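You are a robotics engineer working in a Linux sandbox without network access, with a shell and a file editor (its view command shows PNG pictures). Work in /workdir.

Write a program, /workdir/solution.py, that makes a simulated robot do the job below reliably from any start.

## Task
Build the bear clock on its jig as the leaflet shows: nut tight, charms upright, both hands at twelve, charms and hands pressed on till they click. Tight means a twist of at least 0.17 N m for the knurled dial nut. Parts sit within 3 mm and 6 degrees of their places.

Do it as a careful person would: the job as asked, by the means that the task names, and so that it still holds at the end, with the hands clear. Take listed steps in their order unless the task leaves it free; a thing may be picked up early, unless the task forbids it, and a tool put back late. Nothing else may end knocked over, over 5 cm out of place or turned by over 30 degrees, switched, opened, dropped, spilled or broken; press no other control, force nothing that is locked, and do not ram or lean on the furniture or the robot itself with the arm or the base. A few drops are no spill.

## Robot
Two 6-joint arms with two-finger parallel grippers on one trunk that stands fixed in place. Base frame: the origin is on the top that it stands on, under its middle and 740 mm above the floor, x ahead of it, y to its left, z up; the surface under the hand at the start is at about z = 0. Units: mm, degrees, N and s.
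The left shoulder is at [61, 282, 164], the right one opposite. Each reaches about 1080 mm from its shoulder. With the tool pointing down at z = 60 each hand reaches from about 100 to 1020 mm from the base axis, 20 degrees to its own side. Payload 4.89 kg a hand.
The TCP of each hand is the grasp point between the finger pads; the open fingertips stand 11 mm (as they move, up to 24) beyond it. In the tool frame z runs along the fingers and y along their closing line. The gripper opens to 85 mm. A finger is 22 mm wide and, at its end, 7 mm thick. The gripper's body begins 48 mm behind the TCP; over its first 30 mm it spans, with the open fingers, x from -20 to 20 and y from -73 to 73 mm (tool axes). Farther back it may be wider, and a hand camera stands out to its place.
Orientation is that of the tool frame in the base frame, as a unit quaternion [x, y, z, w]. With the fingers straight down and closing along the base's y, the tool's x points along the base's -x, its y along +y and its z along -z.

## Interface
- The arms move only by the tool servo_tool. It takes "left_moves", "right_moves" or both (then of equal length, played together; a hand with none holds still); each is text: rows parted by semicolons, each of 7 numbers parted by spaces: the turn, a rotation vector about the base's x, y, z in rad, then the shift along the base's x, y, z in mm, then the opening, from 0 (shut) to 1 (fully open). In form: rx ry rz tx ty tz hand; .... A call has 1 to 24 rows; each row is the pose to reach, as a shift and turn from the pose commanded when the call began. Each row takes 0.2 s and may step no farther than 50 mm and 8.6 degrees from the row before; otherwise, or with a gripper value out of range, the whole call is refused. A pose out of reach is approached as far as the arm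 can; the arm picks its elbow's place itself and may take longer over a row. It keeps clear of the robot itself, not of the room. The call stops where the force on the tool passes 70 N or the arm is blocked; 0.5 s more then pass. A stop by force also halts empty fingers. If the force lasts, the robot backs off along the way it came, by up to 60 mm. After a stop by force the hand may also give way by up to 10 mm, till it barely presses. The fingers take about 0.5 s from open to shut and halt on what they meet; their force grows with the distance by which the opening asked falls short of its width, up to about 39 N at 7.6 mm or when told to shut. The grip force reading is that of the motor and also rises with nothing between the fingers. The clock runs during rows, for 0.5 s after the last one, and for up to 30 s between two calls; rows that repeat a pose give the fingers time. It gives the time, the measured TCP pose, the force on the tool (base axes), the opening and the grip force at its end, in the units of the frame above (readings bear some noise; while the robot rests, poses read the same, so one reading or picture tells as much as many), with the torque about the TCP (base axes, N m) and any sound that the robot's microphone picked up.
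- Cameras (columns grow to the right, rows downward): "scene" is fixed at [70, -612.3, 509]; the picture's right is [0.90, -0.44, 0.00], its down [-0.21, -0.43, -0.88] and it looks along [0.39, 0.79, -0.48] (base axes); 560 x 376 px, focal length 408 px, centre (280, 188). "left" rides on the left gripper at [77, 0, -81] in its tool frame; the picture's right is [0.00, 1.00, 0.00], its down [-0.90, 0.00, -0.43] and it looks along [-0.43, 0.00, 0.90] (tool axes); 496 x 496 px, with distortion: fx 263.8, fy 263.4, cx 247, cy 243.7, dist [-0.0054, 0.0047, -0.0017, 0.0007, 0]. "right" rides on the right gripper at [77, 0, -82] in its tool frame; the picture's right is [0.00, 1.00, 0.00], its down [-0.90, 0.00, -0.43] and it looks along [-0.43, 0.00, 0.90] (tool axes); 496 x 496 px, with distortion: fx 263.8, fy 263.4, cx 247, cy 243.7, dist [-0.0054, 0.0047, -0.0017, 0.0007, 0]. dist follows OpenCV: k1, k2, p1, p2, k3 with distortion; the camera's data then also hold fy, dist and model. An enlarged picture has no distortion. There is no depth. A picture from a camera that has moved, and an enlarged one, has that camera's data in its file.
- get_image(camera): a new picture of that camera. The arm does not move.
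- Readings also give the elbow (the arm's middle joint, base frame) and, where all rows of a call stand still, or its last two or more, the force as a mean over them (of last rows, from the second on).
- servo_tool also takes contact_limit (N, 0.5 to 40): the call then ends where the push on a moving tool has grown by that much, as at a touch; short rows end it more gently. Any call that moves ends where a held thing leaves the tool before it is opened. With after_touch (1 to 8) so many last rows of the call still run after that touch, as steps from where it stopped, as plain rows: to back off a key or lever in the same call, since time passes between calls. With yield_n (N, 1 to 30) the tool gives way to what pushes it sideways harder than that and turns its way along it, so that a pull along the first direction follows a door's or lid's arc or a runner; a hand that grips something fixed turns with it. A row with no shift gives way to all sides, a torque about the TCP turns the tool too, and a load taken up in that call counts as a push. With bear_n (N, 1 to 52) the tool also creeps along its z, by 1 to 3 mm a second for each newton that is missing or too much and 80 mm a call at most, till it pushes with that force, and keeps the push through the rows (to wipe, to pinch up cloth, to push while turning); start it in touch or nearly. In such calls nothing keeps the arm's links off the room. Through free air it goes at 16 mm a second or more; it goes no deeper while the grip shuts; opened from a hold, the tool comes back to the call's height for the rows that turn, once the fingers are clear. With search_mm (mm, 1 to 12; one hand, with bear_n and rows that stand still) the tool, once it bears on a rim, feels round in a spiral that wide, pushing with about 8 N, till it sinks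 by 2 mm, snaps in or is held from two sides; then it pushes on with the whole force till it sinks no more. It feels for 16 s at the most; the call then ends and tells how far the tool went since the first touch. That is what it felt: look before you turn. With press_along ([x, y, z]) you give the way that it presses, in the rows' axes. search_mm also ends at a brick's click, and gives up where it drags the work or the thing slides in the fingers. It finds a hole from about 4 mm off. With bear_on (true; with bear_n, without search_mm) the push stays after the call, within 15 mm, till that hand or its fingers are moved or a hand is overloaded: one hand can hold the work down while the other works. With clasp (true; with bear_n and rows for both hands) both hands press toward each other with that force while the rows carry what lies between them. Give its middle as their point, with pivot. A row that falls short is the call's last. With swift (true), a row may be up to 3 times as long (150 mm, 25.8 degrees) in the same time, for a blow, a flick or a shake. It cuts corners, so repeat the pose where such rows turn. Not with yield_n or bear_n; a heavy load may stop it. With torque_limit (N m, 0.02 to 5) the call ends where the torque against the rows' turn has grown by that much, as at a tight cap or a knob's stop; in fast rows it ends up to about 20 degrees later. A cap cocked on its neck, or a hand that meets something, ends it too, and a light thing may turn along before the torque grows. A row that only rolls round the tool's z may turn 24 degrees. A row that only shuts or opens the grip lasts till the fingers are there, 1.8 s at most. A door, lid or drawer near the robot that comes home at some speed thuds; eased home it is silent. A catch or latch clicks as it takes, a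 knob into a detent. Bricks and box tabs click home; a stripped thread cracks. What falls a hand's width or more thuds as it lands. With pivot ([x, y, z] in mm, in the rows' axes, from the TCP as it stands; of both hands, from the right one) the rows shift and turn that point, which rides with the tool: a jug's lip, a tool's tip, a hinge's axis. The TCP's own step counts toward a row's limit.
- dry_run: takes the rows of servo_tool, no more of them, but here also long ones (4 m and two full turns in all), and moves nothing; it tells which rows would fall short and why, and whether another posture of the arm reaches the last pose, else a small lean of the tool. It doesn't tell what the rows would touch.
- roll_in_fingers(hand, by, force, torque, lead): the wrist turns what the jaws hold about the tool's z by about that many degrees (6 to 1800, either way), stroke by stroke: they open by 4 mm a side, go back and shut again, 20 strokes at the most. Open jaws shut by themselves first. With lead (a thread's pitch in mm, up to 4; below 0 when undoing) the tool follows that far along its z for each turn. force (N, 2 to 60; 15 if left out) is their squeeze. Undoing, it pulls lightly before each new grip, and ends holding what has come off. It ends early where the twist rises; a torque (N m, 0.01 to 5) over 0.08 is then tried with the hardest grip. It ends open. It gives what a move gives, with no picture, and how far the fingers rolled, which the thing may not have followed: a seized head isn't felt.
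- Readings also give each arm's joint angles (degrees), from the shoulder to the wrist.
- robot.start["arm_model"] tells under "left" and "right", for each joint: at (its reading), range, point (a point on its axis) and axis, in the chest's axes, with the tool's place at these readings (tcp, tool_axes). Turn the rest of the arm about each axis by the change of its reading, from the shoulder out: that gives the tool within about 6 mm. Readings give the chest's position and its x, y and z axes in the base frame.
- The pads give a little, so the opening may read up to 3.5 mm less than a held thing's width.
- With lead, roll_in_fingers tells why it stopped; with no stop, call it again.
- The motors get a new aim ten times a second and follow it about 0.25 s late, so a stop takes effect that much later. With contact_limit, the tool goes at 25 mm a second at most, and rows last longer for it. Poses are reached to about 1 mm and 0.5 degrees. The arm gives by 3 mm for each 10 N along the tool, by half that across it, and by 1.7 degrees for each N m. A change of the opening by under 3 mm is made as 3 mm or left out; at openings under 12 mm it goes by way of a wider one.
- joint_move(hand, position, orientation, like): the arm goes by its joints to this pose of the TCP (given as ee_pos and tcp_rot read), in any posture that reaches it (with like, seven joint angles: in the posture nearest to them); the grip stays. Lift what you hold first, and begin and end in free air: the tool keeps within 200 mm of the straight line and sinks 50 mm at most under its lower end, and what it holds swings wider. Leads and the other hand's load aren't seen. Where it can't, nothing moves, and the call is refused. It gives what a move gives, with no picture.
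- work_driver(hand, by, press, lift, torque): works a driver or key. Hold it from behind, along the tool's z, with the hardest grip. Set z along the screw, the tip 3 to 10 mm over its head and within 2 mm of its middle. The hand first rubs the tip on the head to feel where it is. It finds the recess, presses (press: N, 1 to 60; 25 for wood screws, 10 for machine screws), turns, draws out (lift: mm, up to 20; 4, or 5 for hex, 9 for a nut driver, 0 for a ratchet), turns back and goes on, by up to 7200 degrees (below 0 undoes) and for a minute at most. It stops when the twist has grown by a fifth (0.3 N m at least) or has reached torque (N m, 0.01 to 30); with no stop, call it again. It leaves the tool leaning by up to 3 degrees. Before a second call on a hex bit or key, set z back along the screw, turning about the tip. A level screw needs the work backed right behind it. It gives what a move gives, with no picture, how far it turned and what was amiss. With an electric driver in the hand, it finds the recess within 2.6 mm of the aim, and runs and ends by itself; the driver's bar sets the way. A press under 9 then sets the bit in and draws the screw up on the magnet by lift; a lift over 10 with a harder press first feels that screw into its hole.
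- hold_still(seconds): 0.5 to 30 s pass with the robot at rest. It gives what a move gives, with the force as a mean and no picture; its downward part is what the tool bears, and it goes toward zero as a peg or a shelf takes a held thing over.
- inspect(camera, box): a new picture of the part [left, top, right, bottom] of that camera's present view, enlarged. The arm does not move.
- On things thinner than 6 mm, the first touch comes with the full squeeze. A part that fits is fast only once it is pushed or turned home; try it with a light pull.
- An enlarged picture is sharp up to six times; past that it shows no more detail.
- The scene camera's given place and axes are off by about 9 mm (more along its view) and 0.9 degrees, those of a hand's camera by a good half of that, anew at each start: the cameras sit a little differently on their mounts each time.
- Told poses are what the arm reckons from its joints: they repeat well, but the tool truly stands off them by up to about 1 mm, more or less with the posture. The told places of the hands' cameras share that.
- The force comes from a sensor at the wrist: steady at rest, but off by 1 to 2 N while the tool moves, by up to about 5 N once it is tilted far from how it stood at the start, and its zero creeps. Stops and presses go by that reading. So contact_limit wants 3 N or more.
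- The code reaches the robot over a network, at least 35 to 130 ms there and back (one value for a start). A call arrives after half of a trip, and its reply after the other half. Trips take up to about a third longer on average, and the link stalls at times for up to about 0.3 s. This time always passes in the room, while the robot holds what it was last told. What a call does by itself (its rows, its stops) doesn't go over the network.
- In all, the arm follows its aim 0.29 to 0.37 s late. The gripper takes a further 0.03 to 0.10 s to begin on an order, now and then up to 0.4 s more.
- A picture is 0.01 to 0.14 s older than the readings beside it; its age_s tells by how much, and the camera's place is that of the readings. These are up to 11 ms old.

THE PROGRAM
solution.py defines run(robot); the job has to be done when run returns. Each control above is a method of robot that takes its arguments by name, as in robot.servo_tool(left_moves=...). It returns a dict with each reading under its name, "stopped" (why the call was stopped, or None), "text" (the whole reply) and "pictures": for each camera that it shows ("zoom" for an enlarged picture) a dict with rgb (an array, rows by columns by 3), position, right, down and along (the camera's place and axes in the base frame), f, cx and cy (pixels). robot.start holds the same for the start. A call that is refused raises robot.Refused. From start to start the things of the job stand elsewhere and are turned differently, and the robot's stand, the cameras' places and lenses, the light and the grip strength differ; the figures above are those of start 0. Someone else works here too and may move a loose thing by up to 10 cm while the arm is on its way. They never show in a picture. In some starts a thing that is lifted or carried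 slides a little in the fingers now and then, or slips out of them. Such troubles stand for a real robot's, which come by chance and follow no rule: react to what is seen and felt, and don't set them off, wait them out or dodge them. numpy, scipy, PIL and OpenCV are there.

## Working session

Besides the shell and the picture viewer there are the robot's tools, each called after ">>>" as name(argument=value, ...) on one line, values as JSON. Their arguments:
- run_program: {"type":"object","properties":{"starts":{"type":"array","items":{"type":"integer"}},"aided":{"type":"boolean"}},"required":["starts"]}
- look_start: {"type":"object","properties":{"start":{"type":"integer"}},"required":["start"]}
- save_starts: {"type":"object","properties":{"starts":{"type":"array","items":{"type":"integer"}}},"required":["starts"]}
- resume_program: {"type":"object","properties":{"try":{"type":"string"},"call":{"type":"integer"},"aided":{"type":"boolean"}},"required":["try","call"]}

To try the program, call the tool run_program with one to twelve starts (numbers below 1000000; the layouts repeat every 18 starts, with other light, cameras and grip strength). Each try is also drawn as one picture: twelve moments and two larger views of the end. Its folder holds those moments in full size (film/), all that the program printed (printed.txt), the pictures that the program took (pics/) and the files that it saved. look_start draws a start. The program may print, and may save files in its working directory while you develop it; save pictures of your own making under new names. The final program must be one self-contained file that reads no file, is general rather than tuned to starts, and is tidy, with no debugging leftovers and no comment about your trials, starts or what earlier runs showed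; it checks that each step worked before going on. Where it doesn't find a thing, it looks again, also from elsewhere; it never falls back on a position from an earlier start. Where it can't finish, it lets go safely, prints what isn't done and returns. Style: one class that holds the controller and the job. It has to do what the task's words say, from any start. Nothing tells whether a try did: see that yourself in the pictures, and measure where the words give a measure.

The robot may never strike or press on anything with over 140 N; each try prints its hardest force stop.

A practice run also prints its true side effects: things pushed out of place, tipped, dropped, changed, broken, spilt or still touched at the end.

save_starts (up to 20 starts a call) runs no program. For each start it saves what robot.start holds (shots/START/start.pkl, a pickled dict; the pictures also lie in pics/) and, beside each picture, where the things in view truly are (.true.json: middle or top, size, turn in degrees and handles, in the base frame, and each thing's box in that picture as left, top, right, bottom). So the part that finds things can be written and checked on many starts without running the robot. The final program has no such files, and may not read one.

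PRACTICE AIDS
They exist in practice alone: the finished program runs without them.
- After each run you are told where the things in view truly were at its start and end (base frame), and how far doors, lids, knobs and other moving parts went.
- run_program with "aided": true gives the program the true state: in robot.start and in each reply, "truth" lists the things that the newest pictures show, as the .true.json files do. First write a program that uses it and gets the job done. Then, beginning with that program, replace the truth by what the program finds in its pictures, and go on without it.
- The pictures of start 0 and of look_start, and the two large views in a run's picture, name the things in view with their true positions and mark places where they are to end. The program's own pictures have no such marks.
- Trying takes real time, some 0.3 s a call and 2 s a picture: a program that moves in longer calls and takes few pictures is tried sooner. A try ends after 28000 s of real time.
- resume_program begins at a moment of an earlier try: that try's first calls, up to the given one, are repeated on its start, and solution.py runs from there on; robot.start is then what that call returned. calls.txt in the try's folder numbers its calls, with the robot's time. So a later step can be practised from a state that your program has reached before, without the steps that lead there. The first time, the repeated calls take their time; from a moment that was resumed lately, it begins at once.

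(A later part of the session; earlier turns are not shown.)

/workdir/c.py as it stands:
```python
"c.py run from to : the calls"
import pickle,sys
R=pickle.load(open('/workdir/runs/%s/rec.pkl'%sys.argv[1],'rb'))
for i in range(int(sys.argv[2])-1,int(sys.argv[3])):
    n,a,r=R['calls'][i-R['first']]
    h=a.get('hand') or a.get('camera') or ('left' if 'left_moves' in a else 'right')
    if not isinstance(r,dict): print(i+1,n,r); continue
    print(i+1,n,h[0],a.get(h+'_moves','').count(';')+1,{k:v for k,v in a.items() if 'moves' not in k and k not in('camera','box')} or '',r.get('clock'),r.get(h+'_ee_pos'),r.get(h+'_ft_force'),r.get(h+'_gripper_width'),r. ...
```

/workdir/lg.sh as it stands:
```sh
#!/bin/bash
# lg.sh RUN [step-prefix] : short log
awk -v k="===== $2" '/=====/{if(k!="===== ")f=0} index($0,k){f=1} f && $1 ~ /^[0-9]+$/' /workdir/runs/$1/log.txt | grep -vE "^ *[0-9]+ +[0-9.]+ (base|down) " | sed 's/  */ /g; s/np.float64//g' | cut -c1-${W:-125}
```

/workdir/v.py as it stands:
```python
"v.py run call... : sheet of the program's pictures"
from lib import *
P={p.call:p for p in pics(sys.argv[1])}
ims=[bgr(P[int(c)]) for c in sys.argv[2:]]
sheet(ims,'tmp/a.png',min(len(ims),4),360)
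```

>>> run_program(starts=[110,111,112,115,116,117,118,120,121,122,124,125])

```text
start 110: the program ran to its end; ended at 1426 s after 806 calls; force stops 0; side effects: none; picture: runs/043_start110/film.png
truly, at the start (base frame, mm): clock movement middle [440.0, 178.0, 27.0], turned 161.0 degrees; bear dial middle [340.0, 636.0, 65.0], turned -106.0 degrees; knurled dial nut middle [529.0, 44.0, 5.0], turned -115.0 degrees; pegged bear middle [284.0, 206.0, 10.0], turned -86.0 degrees; pegged bear middle [230.0, 113.0, 16.0], turned -85.0 degrees; pegged bear middle [230.0, 57.0, 16.0], turned -97.0 degrees; pegged bear middle [251.0, -76.0, 9.0], turned 1.0 degrees; pegged heart middle [262.0, 513.0, 9.0], turned 84.0 degrees; pegged heart middle [452.0, 283.0, 9.0], turned -77.0 degrees; pegged heart middle [541.0, -42.0, 9.0], turned 8.0 degrees; pegged heart middle [526.0, 97.0, 9.0], turned -2.0 degrees; pegged star middle [177.0, 254.0, 9.0], turned -95.0 degrees; pegged star middle [120.0, 118.0, 9.0], turned 90.0 degrees; pegged star middle [459.0, 91.0, 9.0], turned -9.0 degrees; pegged star middle [563.0, 158.0, 9.0], turned 2.0 degrees; hour hand middle [463.0, 29.0, 5.0], turned -69.0 degrees
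truly, at the end (base frame, mm): clock movement middle [316.0, 360.0, 73.0], turned -91.0 degrees; bear dial middle [308.0, 360.0, 67.0], turned -89.0 degrees; knurled dial nut middle [305.0, 360.0, 76.0], turned 138.0 degrees; pegged bear middle [392.0, 361.0, 73.0], turned -89.0 degrees; pegged bear middle [220.0, 360.0, 73.0], turned -90.0 degrees; pegged bear middle [305.0, 446.0, 73.0], turned -90.0 degrees; pegged bear middle [307.0, 274.0, 73.0], turned -89.0 degrees; pegged heart middle [379.0, 318.0, 73.0], turned -90.0 degrees; pegged heart middle [262.0, 285.0, 73.0], turned -90.0 degrees; pegged heart middle [346.0, 435.0, 73.0], turned -90.0 degrees; pegged heart middle [229.0, 403.0, 73.0], turned -91.0 degrees; pegged star middle [349.0, 285.0, 73.0], turned -161.0 degrees; pegged star middle [231.0, 318.0, 73.0], turned -18.0 degrees; pegged star middle [263.0, 434.0, 73.0], turned -90.0 degrees; pegged star middle [380.0, 404.0, 73.0], turned -89.0 degrees; hour hand middle [326.0, 361.0, 87.0], turned -89.0 degrees
The clock is built.
done 17 clock 1425.5
cpu 69 s

start 111: the program ran to its end; ended at 1356 s after 813 calls; force stops 0; side effects: none; picture: runs/043_start111/film.png
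truly, at the start (base frame, mm): clock movement middle [582.0, -278.0, 27.0], turned 148.0 degrees; bear dial middle [496.0, 447.0, 5.0], turned 141.0 degrees; knurled dial nut middle [433.0, -30.0, 5.0], turned -98.0 degrees; pegged bear middle [233.0, -104.0, 16.0], turned -84.0 degrees; pegged bear middle [235.0, -160.0, 16.0], turned -95.0 degrees; pegged bear middle [240.0, -253.0, 10.0], turned -4.0 degrees; pegged heart middle [426.0, 148.0, 8.0], turned 31.0 degrees; pegged heart middle [500.0, 217.0, 9.0], turned -42.0 degrees; pegged heart middle [322.0, -259.0, 9.0], turned -142.0 degrees; pegged star middle [469.0, 50.0, 9.0], turned -84.0 degrees; pegged star middle [555.0, -68.0, 9.0], turned -32.0 degrees; pegged star middle [265.0, -6.0, 8.0], turned 36.0 degrees; hour hand middle [490.0, -53.0, 5.0], turned 38.0 degrees; minute hand middle [618.0, -121.0, 6.0], turned -22.0 degrees; leaflet middle [686.0, 180.0, 133.0], turned -90.0 degrees; thumb nut middle [435.0, -380.0, 7.0], turned -90.0 degrees
truly, at the end (base frame, mm): clock movement middle [316.0, 159.0, 73.0], turned -90.0 degrees; bear dial middle [308.0, 159.0, 67.0], turned -89.0 degrees; knurled dial nut middle [305.0, 159.0, 76.0], turned 148.0 degrees; pegged bear middle [305.0, 245.0, 73.0], turned -88.0 degrees; pegged bear middle [392.0, 160.0, 73.0], turned -89.0 degrees; pegged bear middle [307.0, 73.0, 73.0], turned -89.0 degrees; pegged bear middle [220.0, 158.0, 73.0], turned -87.0 degrees; pegged heart middle [346.0, 234.0, 73.0], turned -87.0 degrees; pegged heart middle [379.0, 117.0, 73.0], turned -91.0 degrees; pegged heart middle [262.0, 84.0, 73.0], turned -90.0 degrees; pegged heart middle [229.0, 201.0, 73.0], turned -90.0 degrees; pegged star middle [230.0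, 114.0, 73.0], turned 128.0 degrees; pegged star middle [259.0, 234.0, 73.0], turned 55.0 degrees; pegged star middle [379.0, 205.0, 73.0], turned -17.0 degrees; pegged star middle [349.0, 84.0, 73.0], turned -161.0 degrees; hour hand middle [326.0, 160.0, 87.0], turned -88.0 degrees
The clock is built.
done 17 clock 1356.3
cpu 64 s

start 112: the program ran to its end; ended at 1439 s after 866 calls; force stops 0; side effects: none; picture: runs/043_start112/film.png
truly, at the start (base frame, mm): clock movement middle [537.0, 124.0, 27.0], turned 107.0 degrees; bear dial middle [232.0, 639.0, 65.0], turned -90.0 degrees; knurled dial nut middle [424.0, 83.0, 5.0], turned 0.0 degrees; pegged bear middle [77.0, 179.0, 9.0], turned -16.0 degrees; pegged bear middle [133.0, 198.0, 9.0], turned -60.0 degrees; pegged bear middle [230.0, 57.0, 16.0], turned -97.0 degrees; pegged bear middle [108.0, 11.0, 9.0], turned -104.0 degrees; pegged heart middle [316.0, 211.0, 9.0], turned -4.0 degrees; pegged heart middle [234.0, -86.0, 9.0], turned 43.0 degrees; pegged star middle [454.0, 162.0, 9.0], turned -88.0 degrees; pegged star middle [495.0, 247.0, 9.0], turned 132.0 degrees; pegged star middle [175.0, 343.0, 8.0], turned 45.0 degrees; pegged star middle [261.0, 208.0, 10.0], turned -147.0 degrees; hour hand middle [441.0, 41.0, 5.0], turned -80.0 degrees; minute hand middle [444.0, -89.0, 6.0], turned -32.0 degrees; drying board middle [285.0, 85.0, 7.0], turned -90.0 degrees
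truly, at the end (base frame, mm): clock movement middle [317.0, 359.0, 73.0], turned -90.0 degrees; bear dial middle [309.0, 359.0, 67.0], turned -89.0 degrees; knurled dial nut middle [306.0, 359.0, 76.0], turned -105.0 degrees; pegged bear middle [308.0, 273.0, 73.0], turned -88.0 degrees; pegged bear middle [393.0, 361.0, 73.0], turned -88.0 degrees; pegged bear middle [305.0, 445.0, 73.0], turned -89.0 degrees; pegged bear middle [221.0, 358.0, 73.0], turned -88.0 degrees; pegged heart middle [230.0, 401.0, 73.0], turned -89.0 degrees; pegged heart middle [380.0, 318.0, 73.0], turned -89.0 degrees; pegged heart middle [263.0, 284.0, 73.0], turned -88.0 degrees; pegged heart middle [347.0, 434.0, 73.0], turned -87.0 degrees; pegged star middle [378.0, 403.0, 73.0], turned 128.0 degrees; pegged star middle [262.0, 434.0, 73.0], turned -17.0 degrees; pegged star middle [350.0, 284.0, 73.0], turned -161.0 degrees; pegged star middle [231.0, 314.0, 73.0], turned 127.0 degrees; hour hand middle [327.0, 360.0, 87.0], turned -89.0 degrees
The clock is built.
done 17 clock 1438.7
cpu 72 s

start 115: the program ran to its end; ended at 1703 s after 954 calls; force stops 1, the hardest at 70 N; side effects: none; picture: runs/043_start115/film.png
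truly, at the start (base frame, mm): clock movement middle [270.0, 241.0, 27.0], turned -91.0 degrees; bear dial middle [149.0, 1027.0, 65.0], turned -65.0 degrees; knurled dial nut middle [411.0, 532.0, 5.0], turned 64.0 degrees; pegged bear middle [83.0, 670.0, 9.0], turned -35.0 degrees; pegged bear middle [180.0, 407.0, 16.0], turned -97.0 degrees; pegged bear middle [180.0, 351.0, 16.0], turned -84.0 degrees; pegged heart middle [169.0, 275.0, 9.0], turned 20.0 degrees; pegged heart middle [487.0, 475.0, 9.0], turned -86.0 degrees; pegged star middle [459.0, 426.0, 8.0], turned -27.0 degrees; pegged star middle [351.0, 545.0, 9.0], turned -159.0 degrees; pegged star middle [438.0, 679.0, 9.0], turned 80.0 degrees; pegged star middle [433.0, 622.0, 9.0], turned -102.0 degrees; hour hand middle [470.0, 417.0, 5.0], turned -48.0 degrees; minute hand middle [499.0, 330.0, 6.0], turned 132.0 degrees; leaflet middle [649.0, -160.0, 133.0], turned -90.0 degrees; wooden block middle [150.0, 1028.0, 30.0], turned -65.0 degrees
truly, at the end (base frame, mm): bear dial middle [258.0, 710.0, 67.0], turned -89.0 degrees; knurled dial nut middle [255.0, 710.0, 76.0], turned -41.0 degrees; pegged bear middle [343.0, 712.0, 73.0], turned -89.0 degrees; pegged bear middle [258.0, 624.0, 73.0], turned -88.0 degrees; pegged bear middle [255.0, 796.0, 73.0], turned -88.0 degrees; pegged bear middle [171.0, 708.0, 73.0], turned -88.0 degrees; pegged heart middle [330.0, 668.0, 73.0], turned -88.0 degrees; pegged heart middle [296.0, 785.0, 73.0], turned -90.0 degrees; pegged heart middle [179.0, 752.0, 73.0], turned -88.0 degrees; pegged heart middle [213.0, 635.0, 73.0], turned -89.0 degrees; pegged star middle [329.0, 753.0, 73.0], turned -160.0 degrees; pegged star middle [298.0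, 637.0, 73.0], turned 55.0 degrees; pegged star middle [183.0, 666.0, 73.0], turned -90.0 degrees; pegged star middle [210.0, 783.0, 73.0], turned 128.0 degrees; hour hand middle [276.0, 710.0, 87.0], turned -90.0 degrees; minute hand middle [286.0, 711.0, 99.0], turned -89.0 degrees
The clock is built.
done 17 clock 1703.1
cpu 80 s

start 116: the program ran to its end; ended at 1322 s after 779 calls; force stops 0; side effects: none; picture: runs/043_start116/film.png
truly, at the start (base frame, mm): clock movement middle [450.0, 169.0, 27.0], turned -87.0 degrees; bear dial middle [277.0, 615.0, 46.0], turned -83.0 degrees; knurled dial nut middle [476.0, 82.0, 5.0], turned -106.0 degrees; pegged bear middle [170.0, 197.0, 9.0], turned -14.0 degrees; pegged bear middle [113.0, 176.0, 9.0], turned 142.0 degrees; pegged bear middle [97.0, 103.0, 9.0], turned 42.0 degrees; pegged bear middle [153.0, -24.0, 9.0], turned -13.0 degrees; pegged heart middle [302.0, 237.0, 8.0], turned 37.0 degrees; pegged heart middle [435.0, 329.0, 9.0], turned 2.0 degrees; pegged heart middle [421.0, 78.0, 9.0], turned -19.0 degrees; pegged star middle [540.0, 139.0, 9.0], turned 94.0 degrees; pegged star middle [537.0, 33.0, 9.0], turned 122.0 degrees; pegged star middle [500.0, 312.0, 9.0], turned -151.0 degrees; pegged star middle [359.0, 217.0, 9.0], turned 47.0 degrees; hour hand middle [451.0, 23.0, 5.0], turned -79.0 degrees; minute hand middle [392.0, -71.0, 6.0], turned -66.0 degrees
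truly, at the end (base frame, mm): bear dial middle [308.0, 360.0, 67.0], turned -88.0 degrees; knurled dial nut middle [305.0, 360.0, 76.0], turned 143.0 degrees; pegged bear middle [392.0, 363.0, 73.0], turned -88.0 degrees; pegged bear middle [309.0, 274.0, 73.0], turned -87.0 degrees; pegged bear middle [220.0, 358.0, 73.0], turned -88.0 degrees; pegged bear middle [303.0, 446.0, 73.0], turned -88.0 degrees; pegged heart middle [263.0, 284.0, 73.0], turned -88.0 degrees; pegged heart middle [380.0, 319.0, 73.0], turned -89.0 degrees; pegged heart middle [345.0, 436.0, 73.0], turned -87.0 degrees; pegged heart middle [228.0, 401.0, 74.0], turned -84.0 degrees; pegged star middle [260.0, 435.0, 73.0], turned -17.0 degrees; pegged star middle [378.0, 407.0, 73.0], turned -15.0 degrees; pegged star middle [230.0, 316.0, 73.0], turned 57.0 degrees; pegged star middle [352.0, 287.0, 73.0], turned -88.0 degrees; hour hand middle [326.0, 361.0, 87.0], turned -87.0 degrees; minute hand middle [335.0, 361.0, 99.0], turned -89.0 degrees
The clock is built.
done 17 clock 1321.7
cpu 95 s

start 117: the program ran to its end; ended at 1324 s after 754 calls; force stops 0; side effects: none; picture: runs/043_start117/film.png
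truly, at the start (base frame, mm): clock movement middle [508.0, 372.0, 27.0], turned -9.0 degrees; bear dial middle [246.0, 606.0, 65.0], turned -78.0 degrees; knurled dial nut middle [409.0, 151.0, 5.0], turned 164.0 degrees; pegged bear middle [230.0, 169.0, 16.0], turned -90.0 degrees; pegged bear middle [97.0, 165.0, 9.0], turned 77.0 degrees; pegged bear middle [147.0, 101.0, 9.0], turned 3.0 degrees; pegged bear middle [89.0, -8.0, 9.0], turned -20.0 degrees; pegged heart middle [601.0, 102.0, 9.0], turned 177.0 degrees; pegged heart middle [272.0, -99.0, 9.0], turned 83.0 degrees; pegged heart middle [509.0, 243.0, 9.0], turned -32.0 degrees; pegged heart middle [512.0, 164.0, 9.0], turned -174.0 degrees; pegged star middle [132.0, -103.0, 9.0], turned -58.0 degrees; pegged star middle [454.0, 281.0, 9.0], turned 132.0 degrees; pegged star middle [506.0, 76.0, 9.0], turned -147.0 degrees; pegged star middle [151.0, 195.0, 9.0], turned -120.0 degrees; hour hand middle [432.0, 92.0, 5.0], turned 57.0 degrees
truly, at the end (base frame, mm): clock movement middle [317.0, 359.0, 73.0], turned -90.0 degrees; bear dial middle [309.0, 359.0, 67.0], turned -88.0 degrees; knurled dial nut middle [306.0, 359.0, 76.0], turned 60.0 degrees; pegged bear middle [393.0, 362.0, 73.0], turned -88.0 degrees; pegged bear middle [309.0, 273.0, 73.0], turned -88.0 degrees; pegged bear middle [221.0, 357.0, 73.0], turned -88.0 degrees; pegged bear middle [305.0, 445.0, 73.0], turned -88.0 degrees; pegged heart middle [229.0, 400.0, 73.0], turned -91.0 degrees; pegged heart middle [346.0, 435.0, 73.0], turned -85.0 degrees; pegged heart middle [381.0, 318.0, 73.0], turned -91.0 degrees; pegged heart middle [264.0, 284.0, 73.0], turned -89.0 degrees; pegged star middle [380.0, 403.0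, 73.0], turned -161.0 degrees; pegged star middle [351.0, 288.0, 73.0], turned -17.0 degrees; pegged star middle [260.0, 432.0, 73.0], turned 127.0 degrees; pegged star middle [231.0, 313.0, 73.0], turned 127.0 degrees; hour hand middle [327.0, 360.0, 87.0], turned -87.0 degrees
The clock is built.
done 17 clock 1323.7
cpu 64 s

start 118: the program ran to its end; ended at 1177 s after 695 calls; force stops 0; side effects: none; picture: runs/043_start118/film.png
truly, at the start (base frame, mm): clock movement middle [557.0, 54.0, 27.0], turned -30.0 degrees; bear dial middle [350.0, 692.0, 65.0], turned -119.0 degrees; knurled dial nut middle [424.0, 152.0, 5.0], turned -75.0 degrees; pegged bear middle [258.0, 215.0, 9.0], turned 94.0 degrees; pegged bear middle [49.0, 177.0, 9.0], turned -154.0 degrees; pegged bear middle [230.0, 57.0, 16.0], turned -97.0 degrees; pegged bear middle [207.0, -95.0, 9.0], turned 156.0 degrees; pegged heart middle [425.0, 350.0, 9.0], turned -161.0 degrees; pegged heart middle [204.0, 231.0, 9.0], turned -52.0 degrees; pegged heart middle [359.0, 226.0, 9.0], turned 138.0 degrees; pegged heart middle [154.0, 213.0, 9.0], turned -174.0 degrees; pegged star middle [490.0, 289.0, 9.0], turned 161.0 degrees; pegged star middle [154.0, 90.0, 9.0], turned 12.0 degrees; pegged star middle [491.0, 219.0, 9.0], turned 148.0 degrees; pegged star middle [475.0, 110.0, 9.0], turned 33.0 degrees; hour hand middle [440.0, 18.0, 5.0], turned 68.0 degrees
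truly, at the end (base frame, mm): bear dial middle [308.0, 359.0, 67.0], turned -89.0 degrees; knurled dial nut middle [306.0, 359.0, 76.0], turned -180.0 degrees; pegged bear middle [393.0, 360.0, 73.0], turned -89.0 degrees; pegged bear middle [308.0, 273.0, 73.0], turned -90.0 degrees; pegged bear middle [306.0, 445.0, 73.0], turned -89.0 degrees; pegged bear middle [221.0, 358.0, 73.0], turned -89.0 degrees; pegged heart middle [380.0, 317.0, 73.0], turned -90.0 degrees; pegged heart middle [230.0, 401.0, 73.0], turned -90.0 degrees; pegged heart middle [263.0, 284.0, 73.0], turned -92.0 degrees; pegged heart middle [347.0, 434.0, 73.0], turned -88.0 degrees; pegged star middle [348.0, 286.0, 73.0], turned 56.0 degrees; pegged star middle [381.0, 403.0, 73.0], turned -89.0 degrees; pegged star middle [230.0, 316.0, 73.0], turned 54.0 degrees; pegged star middle [263.0, 433.0, 73.0], turned -90.0 degrees; hour hand middle [327.0, 359.0, 87.0], turned -90.0 degrees; minute hand middle [336.0, 360.0, 99.0], turned -88.0 degrees
The clock is built.
done 17 clock 1176.8
cpu 58 s

start 120: the program ran to its end; ended at 1242 s after 708 calls; force stops 0; side effects: none; picture: runs/043_start120/film.png
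truly, at the start (base frame, mm): clock movement middle [488.0, 358.0, 27.0], turned -62.0 degrees; bear dial middle [313.0, 624.0, 65.0], turned -59.0 degrees; knurled dial nut middle [519.0, 176.0, 5.0], turned -1.0 degrees; pegged bear middle [84.0, 201.0, 9.0], turned 77.0 degrees; pegged bear middle [230.0, 113.0, 16.0], turned -85.0 degrees; pegged bear middle [191.0, 10.0, 10.0], turned 103.0 degrees; pegged bear middle [231.0, -77.0, 9.0], turned -86.0 degrees; pegged heart middle [398.0, 92.0, 9.0], turned -59.0 degrees; pegged heart middle [441.0, 275.0, 9.0], turned 52.0 degrees; pegged heart middle [242.0, 227.0, 9.0], turned -68.0 degrees; pegged heart middle [53.0, 92.0, 9.0], turned -176.0 degrees; pegged star middle [116.0, 264.0, 9.0], turned 85.0 degrees; pegged star middle [490.0, 76.0, 9.0], turned -35.0 degrees; pegged star middle [445.0, 161.0, 9.0], turned 175.0 degrees; pegged star middle [165.0, 73.0, 9.0], turned -142.0 degrees; hour hand middle [424.0, 29.0, 5.0], turned -89.0 degrees
truly, at the end (base frame, mm): clock movement middle [316.0, 360.0, 73.0], turned -89.0 degrees; bear dial middle [308.0, 360.0, 67.0], turned -88.0 degrees; knurled dial nut middle [305.0, 360.0, 76.0], turned -112.0 degrees; pegged bear middle [309.0, 274.0, 73.0], turned -87.0 degrees; pegged bear middle [392.0, 363.0, 73.0], turned -87.0 degrees; pegged bear middle [220.0, 357.0, 73.0], turned -88.0 degrees; pegged bear middle [303.0, 446.0, 73.0], turned -88.0 degrees; pegged heart middle [228.0, 400.0, 73.0], turned -88.0 degrees; pegged heart middle [264.0, 284.0, 73.0], turned -88.0 degrees; pegged heart middle [380.0, 320.0, 73.0], turned -88.0 degrees; pegged heart middle [344.0, 436.0, 73.0], turned -87.0 degrees; pegged star middle [232.0, 316.0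, 73.0], turned -16.0 degrees; pegged star middle [259.0, 431.0, 73.0], turned -160.0 degrees; pegged star middle [349.0, 288.0, 73.0], turned 56.0 degrees; pegged star middle [376.0, 405.0, 73.0], turned 129.0 degrees; hour hand middle [326.0, 361.0, 87.0], turned -87.0 degrees
The clock is built.
done 17 clock 1242.5
cpu 57 s

start 121: the program ran to its end; ended at 1529 s after 885 calls; force stops 0; side effects: none; picture: runs/043_start121/film.png
truly, at the start (base frame, mm): clock movement middle [494.0, 425.0, 27.0], turned 66.0 degrees; bear dial middle [304.0, 652.0, 65.0], turned -109.0 degrees; knurled dial nut middle [405.0, 101.0, 5.0], turned -127.0 degrees; pegged bear middle [133.0, 276.0, 9.0], turned -157.0 degrees; pegged bear middle [76.0, 222.0, 9.0], turned 55.0 degrees; pegged bear middle [192.0, 38.0, 10.0], turned 114.0 degrees; pegged bear middle [276.0, -92.0, 9.0], turned -156.0 degrees; pegged heart middle [124.0, 4.0, 9.0], turned 149.0 degrees; pegged heart middle [179.0, 283.0, 9.0], turned 24.0 degrees; pegged heart middle [527.0, 176.0, 9.0], turned 48.0 degrees; pegged heart middle [363.0, 210.0, 8.0], turned 93.0 degrees; pegged star middle [151.0, 200.0, 9.0], turned -163.0 degrees; pegged star middle [499.0, 95.0, 9.0], turned 72.0 degrees; pegged star middle [419.0, 240.0, 9.0], turned -158.0 degrees; pegged star middle [438.0, 186.0, 9.0], turned -171.0 degrees; hour hand middle [427.0, -8.0, 5.0], turned -115.0 degrees
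truly, at the end (base frame, mm): clock movement middle [316.0, 360.0, 73.0], turned -91.0 degrees; bear dial middle [308.0, 360.0, 67.0], turned -89.0 degrees; knurled dial nut middle [305.0, 360.0, 76.0], turned 127.0 degrees; pegged bear middle [392.0, 361.0, 73.0], turned -89.0 degrees; pegged bear middle [307.0, 274.0, 73.0], turned -90.0 degrees; pegged bear middle [220.0, 359.0, 73.0], turned -89.0 degrees; pegged bear middle [305.0, 446.0, 73.0], turned -90.0 degrees; pegged heart middle [346.0, 435.0, 73.0], turned -87.0 degrees; pegged heart middle [262.0, 285.0, 73.0], turned -88.0 degrees; pegged heart middle [229.0, 402.0, 73.0], turned -89.0 degrees; pegged heart middle [379.0, 318.0, 73.0], turned -88.0 degrees; pegged star middle [347.0, 287.0, 73.0], turned 54.0 degrees; pegged star middle [379.0, 405.0, 73.0], turned -15.0 degrees; pegged star middle [230.0, 315.0, 73.0], turned 129.0 degrees; pegged star middle [260.0, 434.0, 73.0], turned 55.0 degrees; hour hand middle [326.0, 360.0, 87.0], turned -90.0 degrees
The clock is built.
done 17 clock 1528.6
cpu 75 s

start 122: the program ran to its end; ended at 1203 s after 707 calls; force stops 0; side effects: none; picture: runs/043_start122/film.png
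truly, at the start (base frame, mm): clock movement middle [568.0, -173.0, 27.0], turned -172.0 degrees; bear dial middle [268.0, 540.0, 65.0], turned -114.0 degrees; knurled dial nut middle [537.0, 56.0, 5.0], turned -95.0 degrees; pegged bear middle [80.0, 185.0, 9.0], turned 124.0 degrees; pegged bear middle [139.0, 133.0, 9.0], turned 100.0 degrees; pegged bear middle [230.0, -43.0, 16.0], turned -97.0 degrees; pegged bear middle [147.0, -118.0, 9.0], turned -114.0 degrees; pegged heart middle [253.0, 139.0, 9.0], turned 106.0 degrees; pegged heart middle [373.0, -191.0, 9.0], turned -60.0 degrees; pegged heart middle [179.0, -204.0, 9.0], turned 51.0 degrees; pegged heart middle [466.0, 88.0, 9.0], turned -178.0 degrees; pegged star middle [272.0, -139.0, 9.0], turned -109.0 degrees; pegged star middle [482.0, 220.0, 9.0], turned 55.0 degrees; pegged star middle [413.0, 81.0, 9.0], turned 70.0 degrees; pegged star middle [131.0, -8.0, 9.0], turned 93.0 degrees; hour hand middle [554.0, -48.0, 5.0], turned -91.0 degrees
truly, at the end (base frame, mm): bear dial middle [307.0, 261.0, 67.0], turned -89.0 degrees; knurled dial nut middle [305.0, 261.0, 76.0], turned 160.0 degrees; pegged bear middle [307.0, 175.0, 73.0], turned -88.0 degrees; pegged bear middle [392.0, 262.0, 73.0], turned -88.0 degrees; pegged bear middle [304.0, 347.0, 73.0], turned -88.0 degrees; pegged bear middle [220.0, 259.0, 73.0], turned -89.0 degrees; pegged heart middle [379.0, 219.0, 73.0], turned -91.0 degrees; pegged heart middle [228.0, 303.0, 73.0], turned -92.0 degrees; pegged heart middle [345.0, 336.0, 73.0], turned -89.0 degrees; pegged heart middle [262.0, 186.0, 73.0], turned -88.0 degrees; pegged star middle [377.0, 304.0, 73.0], turned 127.0 degrees; pegged star middle [350.0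, 187.0, 73.0], turned -90.0 degrees; pegged star middle [231.0, 218.0, 73.0], turned -17.0 degrees; pegged star middle [261.0, 336.0, 73.0], turned -17.0 degrees; hour hand middle [326.0, 261.0, 87.0], turned -89.0 degrees; minute hand middle [335.0, 261.0, 99.0], turned -89.0 degrees
The clock is built.
done 17 clock 1202.9
cpu 57 s

start 124: the program ran to its end; ended at 1133 s after 672 calls; force stops 0; side effects: none; picture: runs/043_start124/film.png
truly, at the start (base frame, mm): clock movement middle [434.0, 63.0, 27.0], turned 160.0 degrees; bear dial middle [405.0, 558.0, 65.0], turned -84.0 degrees; knurled dial nut middle [568.0, 72.0, 5.0], turned -51.0 degrees; pegged bear middle [230.0, 69.0, 16.0], turned -90.0 degrees; pegged bear middle [230.0, 13.0, 16.0], turned -85.0 degrees; pegged bear middle [230.0, -43.0, 16.0], turned -97.0 degrees; pegged bear middle [347.0, -206.0, 9.0], turned 75.0 degrees; pegged heart middle [242.0, -192.0, 9.0], turned 158.0 degrees; pegged heart middle [336.0, 129.0, 9.0], turned -171.0 degrees; pegged heart middle [496.0, 180.0, 9.0], turned -116.0 degrees; pegged heart middle [266.0, 135.0, 9.0], turned -150.0 degrees; pegged star middle [470.0, -186.0, 9.0], turned 36.0 degrees; pegged star middle [524.0, 301.0, 9.0], turned -86.0 degrees; pegged star middle [511.0, 31.0, 9.0], turned -112.0 degrees; pegged star middle [185.0, 132.0, 9.0], turned -102.0 degrees; hour hand middle [580.0, 9.0, 5.0], turned -64.0 degrees
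truly, at the end (base frame, mm): bear dial middle [576.0, -26.0, 30.0], turned -140.0 degrees; knurled dial nut middle [575.0, -26.0, 40.0], turned 143.0 degrees; pegged bear middle [509.0, -81.0, 32.0], turned -141.0 degrees; pegged bear middle [520.0, 38.0, 53.0], turned -140.0 degrees; pegged bear middle [641.0, 29.0, 40.0], turned -140.0 degrees; pegged bear middle [630.0, -90.0, 19.0], turned -139.0 degrees; pegged heart middle [366.0, 198.0, 20.0], turned -25.0 degrees; pegged heart middle [618.0, -150.0, 9.0], turned 178.0 degrees; pegged heart middle [481.0, 84.0, 9.0], turned 11.0 degrees; pegged heart middle [369.0, 254.0, 21.0], turned -101.0 degrees; pegged star middle [470.0, -186.0, 9.0], turned 36.0 degrees; pegged star middle [524.0, 301.0, 9.0], turned -86.0 degrees; pegged star middle [185.0, 132.0, 9.0], turned -102.0 degrees; minute hand middle [473.0, -113.0, 6.0], turned -45.0 degrees
Stopped, as the heart does not sit right in its place. Not done: heart at 1, heart at 4, heart at 7, heart at 10, star at 2, star at 5, star at 8, star at 11, hour hand, minute hand.
done 7 clock 1132.8
cpu 85 s

start 125: the program ran to its end; ended at 1729 s after 1050 calls; force stops 0; side effects: none; picture: runs/043_start125/film.png
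truly, at the start (base frame, mm): clock movement middle [480.0, 359.0, 27.0], turned -103.0 degrees; bear dial middle [306.0, 594.0, 65.0], turned -124.0 degrees; knurled dial nut middle [521.0, 132.0, 5.0], turned -49.0 degrees; pegged bear middle [340.0, 228.0, 9.0], turned 57.0 degrees; pegged bear middle [230.0, 113.0, 16.0], turned -85.0 degrees; pegged bear middle [102.0, 213.0, 9.0], turned -107.0 degrees; pegged bear middle [230.0, 1.0, 16.0], turned -84.0 degrees; pegged heart middle [554.0, -19.0, 9.0], turned -100.0 degrees; pegged heart middle [284.0, 113.0, 16.0], turned -84.0 degrees; pegged heart middle [185.0, 334.0, 10.0], turned 36.0 degrees; pegged heart middle [261.0, 204.0, 10.0], turned 75.0 degrees; pegged star middle [273.0, -84.0, 9.0], turned -63.0 degrees; pegged star middle [431.0, 257.0, 12.0], turned -25.0 degrees; pegged star middle [514.0, 46.0, 9.0], turned -9.0 degrees; pegged star middle [115.0, 138.0, 9.0], turned -145.0 degrees; hour hand middle [436.0, 127.0, 5.0], turned -116.0 degrees
truly, at the end (base frame, mm): clock movement middle [316.0, 361.0, 73.0], turned -90.0 degrees; bear dial middle [308.0, 361.0, 67.0], turned -89.0 degrees; knurled dial nut middle [305.0, 361.0, 76.0], turned -159.0 degrees; pegged bear middle [304.0, 447.0, 73.0], turned -89.0 degrees; pegged bear middle [392.0, 363.0, 73.0], turned -89.0 degrees; pegged bear middle [308.0, 275.0, 73.0], turned -90.0 degrees; pegged bear middle [220.0, 359.0, 73.0], turned -89.0 degrees; pegged heart middle [345.0, 436.0, 73.0], turned -87.0 degrees; pegged heart middle [229.0, 402.0, 73.0], turned -89.0 degrees; pegged heart middle [380.0, 319.0, 73.0], turned -87.0 degrees; pegged heart middle [263.0, 285.0, 73.0], turned -88.0 degrees; pegged star middle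 [232.0, 314.0, 73.0], turned -161.0 degrees; pegged star middle [259.0, 435.0, 73.0], turned 55.0 degrees; pegged star middle [380.0, 405.0, 73.0], turned -89.0 degrees; pegged star middle [348.0, 286.0, 73.0], turned 127.0 degrees; hour hand middle [326.0, 362.0, 87.0], turned -87.0 degrees
The clock is built.
done 17 clock 1729.0
cpu 101 s
```

```bash
cd /workdir && W=170 ./lg.sh 043_start124 | tail -90
```

```text
 330 635.2 grip left True cost 2.21 dir 90 pitch 0.0 own 0.9
 335 644.1 standoff 0.73 (228.6 -42.0 7.5 yaw -96.9 tilt 0.0) [-0.25 1.09 -0. ]
 338 649.1 shut 32.5 32.07
 342 655.4 held 0.78 0.78 [-0.69 1.31 1.45] [ 0. -0. -0.51]
 349 666.4 pushed 22 [ 0.25 -0.18 -2.05] ['snap'] True
 354 670.3 seated bear 0.73 (0.1 -0.0 0.2 yaw -0.5 tilt 0.0)
 354 670.3 ===== heart at 1
 360 678.4 examined heart [267.16 133.05 11.55] 2 0.73 ('(266.3 135.2 1.1 yaw -150.4 tilt 0.0)', (1.1))
 360 678.4 grip left False cost 10.07 dir 54 pitch 30.0 own 0.0
 365 686.4 standoff 0.82 (266.7 134.9 0.0 yaw -150.2 tilt 0.0) [ 0.41 -0.23 0. ]
 368 690.9 shut 26.0 26.79
 371 693.5 held 0.79 0.79 [0.81 0.26 0.07] [ 0. -0. -1.44]
 372 697.1 set down [ 580. -119.81 0. ] short 0 lean 29.99 drop 0.0
 382 712.2 examined heart [ 584.54 -115.82 10.13] 2 0.83 ('(580.2 -119.7 0.7 yaw -51.7 tilt 0.0)', (0.7))
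 382 712.2 grip left True cost -18.86 dir -54 pitch 0.0 own 0.9
 387 718.3 standoff 0.71 (580.5 -120.2 0.0 yaw -51.2 tilt 0.0) [ 0.26 -0.51 0. ]
 390 722.6 shut 25.5 26.79
 394 728.4 held 0.77 0.8 [-1.05 -0.32 1.71] [ 0.06 -3.07 11.34]
 398 734.7 pushed 22 [-0.19 -0.21 4.41] [] True
 399 739.3 pushed 32 [-0.59 -0.61 -1.79] [] True
 404 743.2 seated heart 0.4 False
 404 743.2 RECOVER heart [381.12 218.7 63.8 ] None
 410 754.0 examined heart [337.12 126.5 10.53] 2 0.64 ('(336.1 128.7 0.4 yaw -171.0 tilt 0.0)', (0.4))
 410 754.0 grip left False cost 9.96 dir 54 pitch 30.0 own 0.0
 415 759.9 standoff 0.51 (335.5 129.5 -0.0 yaw -170.5 tilt 0.0) [-0.57 0.82 -0. ]
 418 764.1 shut 26.0 26.79
 421 766.7 held 0.37 0.57 [-0.53 -0.88 2.75] [-0.02 -3.89 -4.27]
 422 770.2 set down [ 580. -139.81 0. ] short 0 lean 33.82 drop 0.0
 432 784.0 examined heart [ 580.14 -143.45 11.89] 2 0.83 ('(580.0 -139.9 0.6 yaw -171.5 tilt 0.0)', (0.6))
 432 784.0 grip left True cost -18.89 dir 126 pitch 0.0 own 0.9
 437 789.2 standoff 0.85 (580.6 -139.7 0.0 yaw -172.2 tilt 0.0) [0.65 0.26 0. ]
 440 793.5 shut 26.0 26.79
 444 799.2 held 0.88 0.88 [-0.45 1.87 1.24] [0. 0. 1.86]
 451 808.2 pushed 22 [-0.43 -0.23 5.91] [] True
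 455 811.7 held 0.0 0.49 [-6.09 -1.08 -4.77] [ 0.02 -9.5 0.08]
 462 820.3 pushed 22 [-0.83 0.2 8.96] [] True
 463 828.5 SEARCHED [ 0.77 -1.7 8.66] []
 467 832.0 held 0.63 0.72 [ 4.46 0.76 -5.03] [-0.6 7.77 4.32]
 469 832.0 held 0.84 0.84 [ 0.31 -0.01 -0.42] [0. 0. 0.1]
 470 835.6 set down [580. -99.81 0. ] short 0 lean 1.73 drop 1.06
 480 848.3 examined heart [593.51 -96.96 10.03] 2 0.46 ('(585.3 -101.4 11.8 yaw -132.9 tilt 12.4)', (11.0))
 483 853.0 examined heart [ 589.01 -111.48 11.11] 3 0.38 ('(585.3 -101.6 11.9 yaw -133.1 tilt 11.8)', (11.1))
 490 863.9 examined heart [501.49 177.82 11.3 ] 2 0.75 ('(497.3 180.0 0.6 yaw -115.6 tilt 0.0)', (0.6))
 490 863.9 grip left True cost 1.08 dir 126 pitch 0.0 own 0.9
 495 870.1 standoff 0.78 (497.1 180.6 0.0 yaw -115.9 tilt 0.0) [-0.18 0.62 0. ]
 498 874.3 shut 25.5 26.79
 502 878.6 held 0.83 0.83 [-3.97 1.02 0.45] [-0. 0. 18.17]
 509 889.7 pushed 22 [ 0.28 0.25 -9.43] [] False
 510 891.4 pushed 32 [ 0.28 -0.35 -11.23] [] False
 515 895.7 seated heart 0.4 False
 515 895.7 RECOVER heart [380.22 218.38 63.8 ] None
 521 909.7 examined heart [ 240.97 -196.83 11.94] 2 0.74 ('(242.9 -187.9 3.0 yaw 157.3 tilt 37.7)', (0.7))
 521 909.7 grip left True cost 7.64 dir 108 pitch -10.0 own 4.25
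 526 918.9 standoff 0.78 (243.4 -188.0 2.3 yaw 157.7 tilt 37.7) [ 0.43 -0.01 -0. ]
 529 923.4 shut 28.1 28.55
 533 930.1 held 0.73 0.73 [-1.76 1.73 1.73] [0. 0. 1.21]
 540 940.6 pushed 22 [-0.16 -0.05 -9.3 ] [] False
 541 942.4 pushed 32 [ -0.26 -0.15 -10.8 ] [] False
 546 946.8 seated heart 0.4 False
 546 946.8 RECOVER heart [380.22 218.38 63.8 ] None
 552 959.5 examined heart [592.82 -99.33 11.03] 2 0.27 ('(585.7 -102.6 11.8 yaw -133.5 tilt 12.8)', (11.0))
 555 964.1 examined heart [ 586.29 -112.51 11.3 ] 3 0.36 ('(585.1 -103.1 12.3 yaw -133.0 tilt 12.6)', (11.5))
 562 972.6 examined heart [ 614.85 -148.68 10.54] 2 0.76 ('(616.3 -150.6 -6.3 yaw -1.9 tilt 0.0)', (-6.3))
 562 972.6 grip left True cost 1.41 dir -54 pitch 0.0 own 0.9
 567 980.1 standoff 0.22 (618.2 -151.5 -0.0 yaw -3.0 tilt 0.0) [ 1.88 -0.89 -0. ]
 567 980.1 RECOVER heart [ 616.34 -150.64 0. ] None
 579 996.7 examined heart [ 592.11 -110.45 11.2 ] 2 0.32 ('(585.5 -103.3 11.6 yaw -133.5 tilt 8.2)', (11.1))
 582 1002.0 examined heart [ 586.11 -112.41 10.42] 3 0.37 ('(585.2 -103.2 11.9 yaw -133.0 tilt 10.9)', (11.2))
 589 1010.4 examined heart [ 614.8 -148.73 10.84] 2 0.81 ('(616.4 -150.5 -6.3 yaw -1.6 tilt 0.0)', (-6.3))
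 589 1010.4 grip left True cost 1.41 dir -54 pitch 0.0 own 0.9
 594 1017.9 standoff 0.3 (617.5 -150.8 0.0 yaw -2.9 tilt 0.0) [ 1.1 -0.24 0. ]
 597 1022.3 shut 8.1 26.79
 599 1025.4 RECOVER heart [ 616.42 -150.51 0. ] None
 611 1041.9 examined heart [ 591.4 -110.18 11.69] 2 0.37 ('(585.0 -103.0 11.9 yaw -132.6 tilt 12.1)', (11.1))
 614 1047.1 examined heart [ 585.73 -112.47 11.12] 3 0.36 ('(585.0 -103.3 12.0 yaw -133.1 tilt 10.9)', (11.4))
 621 1055.6 examined heart [ 616.25 -147.8 11.73] 2 0.77 ('(618.3 -149.2 -6.4 yaw -1.7 tilt 0.0)', (-6.4))
 621 1055.6 grip left True cost 2.45 dir 0 pitch 0.0 own 1.75
 626 1064.3 standoff 0.24 (619.0 -148.5 -0.0 yaw -1.3 tilt 0.0) [ 0.66 0.66 -0. ]
 629 1068.6 shut 8.1 24.69
 631 1071.2 RECOVER heart [ 618.32 -149.16 0. ] None
 643 1085.8 examined heart [593.18 -98.98 10.24] 2 0.46 ('(585.1 -103.4 11.9 yaw -133.2 tilt 11.9)', (11.2))
 646 1091.3 examined heart [ 586.62 -106.18 10.37] 3 0.45 ('(585.3 -103.7 11.4 yaw -133.4 tilt 7.7)', (11.0))
 646 1091.3 grip left True cost 1.38 dir 126 pitch 0.0 own 0.9
 651 1097.7 standoff 0.62 (585.3 -102.8 11.4 yaw -134.5 tilt 7.7) [0.06 0.82 0. ]
 654 1102.1 shut 26.8 26.79
 658 1107.6 held 0.76 0.8 [-0.82 1.36 1.36] [-0.04 -5.85 2.16]
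 665 1118.4 pushed 22 [-0.34 0.08 -9.6 ] [] False
 666 1120.1 pushed 32 [ -0.24 -0.02 -10.7 ] [] False
 671 1124.2 seated heart 0.4 False
 671 1124.2 RECOVER heart [380.22 218.38 63.8 ] None
```

View /workdir/runs/043_start124/film.png

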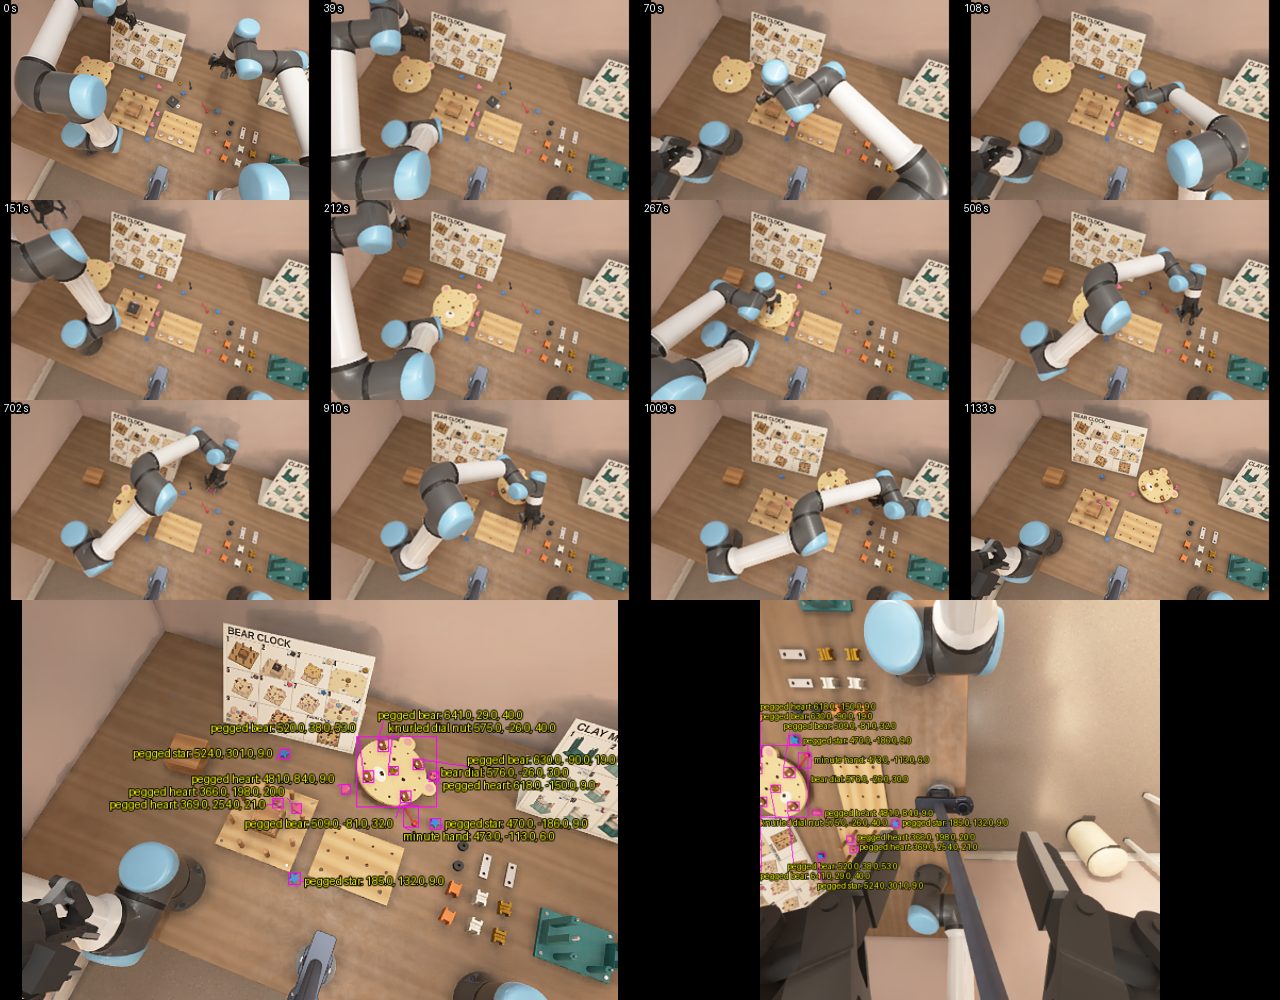

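```bash
cd /workdir && python3 c.py 043_start124 390 412 | cut -c1-170; python3 c.py 043_start124 444 476 | cut -c1-170; python3 v.py 043_start124 394 402 404 455 467 469
```

```text
390 servo_tool l 2  722.6 [582.2, -119.8, 32.6] [0.0, 0.3, 0.3] 25.5  
391 servo_tool l 4  724.1 [583.1, -121.3, 84.2] [0.5, -0.7, -1.0] 25.5  
392 servo_tool l 12  727.4 [382.8, 217.9, 127.7] [0.2, -0.7, -0.6] 25.5  
393 hold_still r 1 {'seconds': 0.5} 728.4 [-73.9, -253.9, 637.5] [-0.5, 0.9, -0.3] 61.9  
394 inspect l 1  None None None None  
395 inspect l 1  None None None None  
396 servo_tool l 3  730.0 [382.1, 216.1, 109.0] [-0.4, -0.5, -0.1] 25.5  
397 servo_tool l 2  731.1 [382.1, 216.1, 108.9] [-0.1, -0.3, -0.4] 25.5  
398 servo_tool l 21 {'contact_limit': 22} 734.7 [382.0, 216.1, 102.7] [0.1, -0.5, -0.3] 25.5  stopped in row 15 (left hand): the force on the tool changed by as much as w
399 servo_tool l 19 {'contact_limit': 32} 739.3 [381.6, 215.7, 96.5] [-0.7, -2.7, 2.4] 25.5  stopped in row 19 (left hand): the force on the tool changed by as much as wa
400 servo_tool l 2  740.6 [382.2, 216.2, 95.5] [-0.3, -0.4, -0.3] 32.0  
401 servo_tool l 4  742.2 [382.1, 216.1, 135.4] [-0.2, -0.7, -1.0] 32.0  
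402 hold_still r 1 {'seconds': 0.5} 743.2 [-74.0, -253.9, 637.5] [-0.6, 1.0, -0.1] 61.9  
403 inspect l 1  None None None None  
404 inspect l 1  None None None None  
405 servo_tool l 5  748.5 [336.9, 135.2, 143.6] [0.1, 0.1, -1.2] 32.0  
406 hold_still r 1 {'seconds': 0.5} 749.6 [-73.9, -253.9, 637.5] [-0.5, 0.7, -0.1] 61.9  
407 inspect l 1  None None None None  
408 servo_tool l 12  752.9 [275.6, 22.2, 75.3] [-0.8, 1.0, -0.4] 32.0  
409 hold_still r 1 {'seconds': 0.5} 754.0 [-73.9, -253.9, 637.5] [-0.5, 0.9, -0.2] 61.9  
410 inspect l 1  None None None None  
411 servo_tool l 2  757.2 [275.6, 22.4, 75.3] [-0.9, 1.0, -0.5] 36.9  
412 servo_tool l 4  758.8 [325.7, 101.6, 63.3] [-0.9, -0.6, 0.1] 36.9  
444 inspect l 1  None None None None  
445 inspect l 1  None None None None  
446 servo_tool l 1  800.4 [384.0, 216.4, 113.7] [1.2, 0.0, 13.7] 25.5 snap 
447 servo_tool l 2  801.5 [383.4, 216.2, 111.1] [1.8, 1.2, 22.4] 25.2  
448 servo_tool l 2  802.6 [383.0, 215.7, 108.4] [1.8, 0.3, 23.2] 25.2  
449 servo_tool l 2  803.7 [382.8, 215.6, 107.9] [4.4, -1.7, 21.6] 25.2  
450 servo_tool l 2  804.8 [382.2, 216.1, 107.9] [3.2, -1.7, 22.5] 25.2  
451 servo_tool l 21 {'contact_limit': 22} 808.2 [382.1, 215.9, 103.3] [2.7, -2.7, 1.4] 26.0  stopped in row 14 (left hand): the force on the tool changed by as much as wa
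452 servo_tool l 3  809.5 [380.4, 216.8, 128.5] [0.1, -0.7, -0.9] 25.2  
453 servo_tool l 2  810.6 [382.6, 216.5, 129.1] [-0.5, -0.3, -0.6] 25.2  
454 hold_still r 1 {'seconds': 0.5} 811.7 [-73.8, -253.8, 637.5] [-0.6, 0.7, -0.2] 61.9  
455 inspect l 1  None None None None  
456 inspect l 1  None None None None  
457 servo_tool l 2  813.2 [379.9, 213.2, 107.2] [1.7, 0.7, 2.6] 25.2  
458 servo_tool l 2  814.4 [379.9, 212.9, 106.8] [5.5, -1.1, 3.8] 25.2  
459 servo_tool l 2  815.5 [380.0, 213.2, 106.7] [6.6, -3.0, 5.6] 25.2  
460 servo_tool l 2  816.6 [379.9, 213.5, 106.8] [9.2, -4.7, 4.6] 25.2  
461 servo_tool l 2  817.7 [379.9, 213.6, 106.8] [8.9, -5.5, 7.1] 25.2  
462 servo_tool l 22 {'contact_limit': 22} 820.3 [378.4, 213.8, 104.6] [-0.2, -0.7, 0.9] 25.5  stopped in row 10 (left hand): the force on the tool changed by as much as w
463 servo_tool l 2 {'bear_n': 22, 'search_mm': 3, 'press_along': [0, 0, -1]} 828.5 [380.0, 211.9, 104.3] [-1.0, 0.3, 1.0] 25.5  stopped in row 2 (left hand): it sank and 
464 servo_tool l 3  829.8 [379.7, 213.3, 127.3] [-0.4, 0.3, -3.3] 25.2  
465 servo_tool l 2  830.9 [378.8, 213.6, 124.8] [0.9, -0.6, -2.9] 25.2  
466 hold_still r 1 {'seconds': 0.5} 832.0 [-73.8, -253.8, 637.5] [-1.0, 0.6, 0.0] 61.9  
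467 inspect l 1  None None None None  
468 inspect l 1  None None None None  
469 inspect l 1  None None None None  
470 servo_tool l 12  835.6 [578.8, -104.1, 69.8] [0.3, -1.0, 1.2] 25.2  
471 servo_tool l 2  836.7 [581.4, -104.4, 49.7] [-3.0, 3.0, 39.8] 25.2  
472 servo_tool l 22 {'contact_limit': 3.5} 837.5 [581.4, -104.1, 50.2] [0.1, -2.1, 2.0] 25.2  stopped in row 1 (left hand): the force on the tool changed by as much as wa
473 servo_tool l 2  838.9 [580.0, -103.6, 49.1] [-0.6, -0.7, 0.1] 32.8  
474 servo_tool l 2  840.0 [580.0, -103.6, 73.0] [0.5, 0.4, -0.9] 32.8  
475 servo_tool l 6  841.9 [573.7, -100.5, 143.0] [0.4, -0.3, -1.2] 32.8  
476 hold_still r 1 {'seconds': 0.5} 843.0 [-73.8, -253.8, 637.4] [-1.2, 0.7, -0.5] 61.9  Traceback (most recent call last):
  File "/workdir/v.py", line 4, in <module>
    ims=[bgr(P[int(c)]) for c in sys.argv[2:]]
             ~^^^^^^^^
KeyError: 402
```

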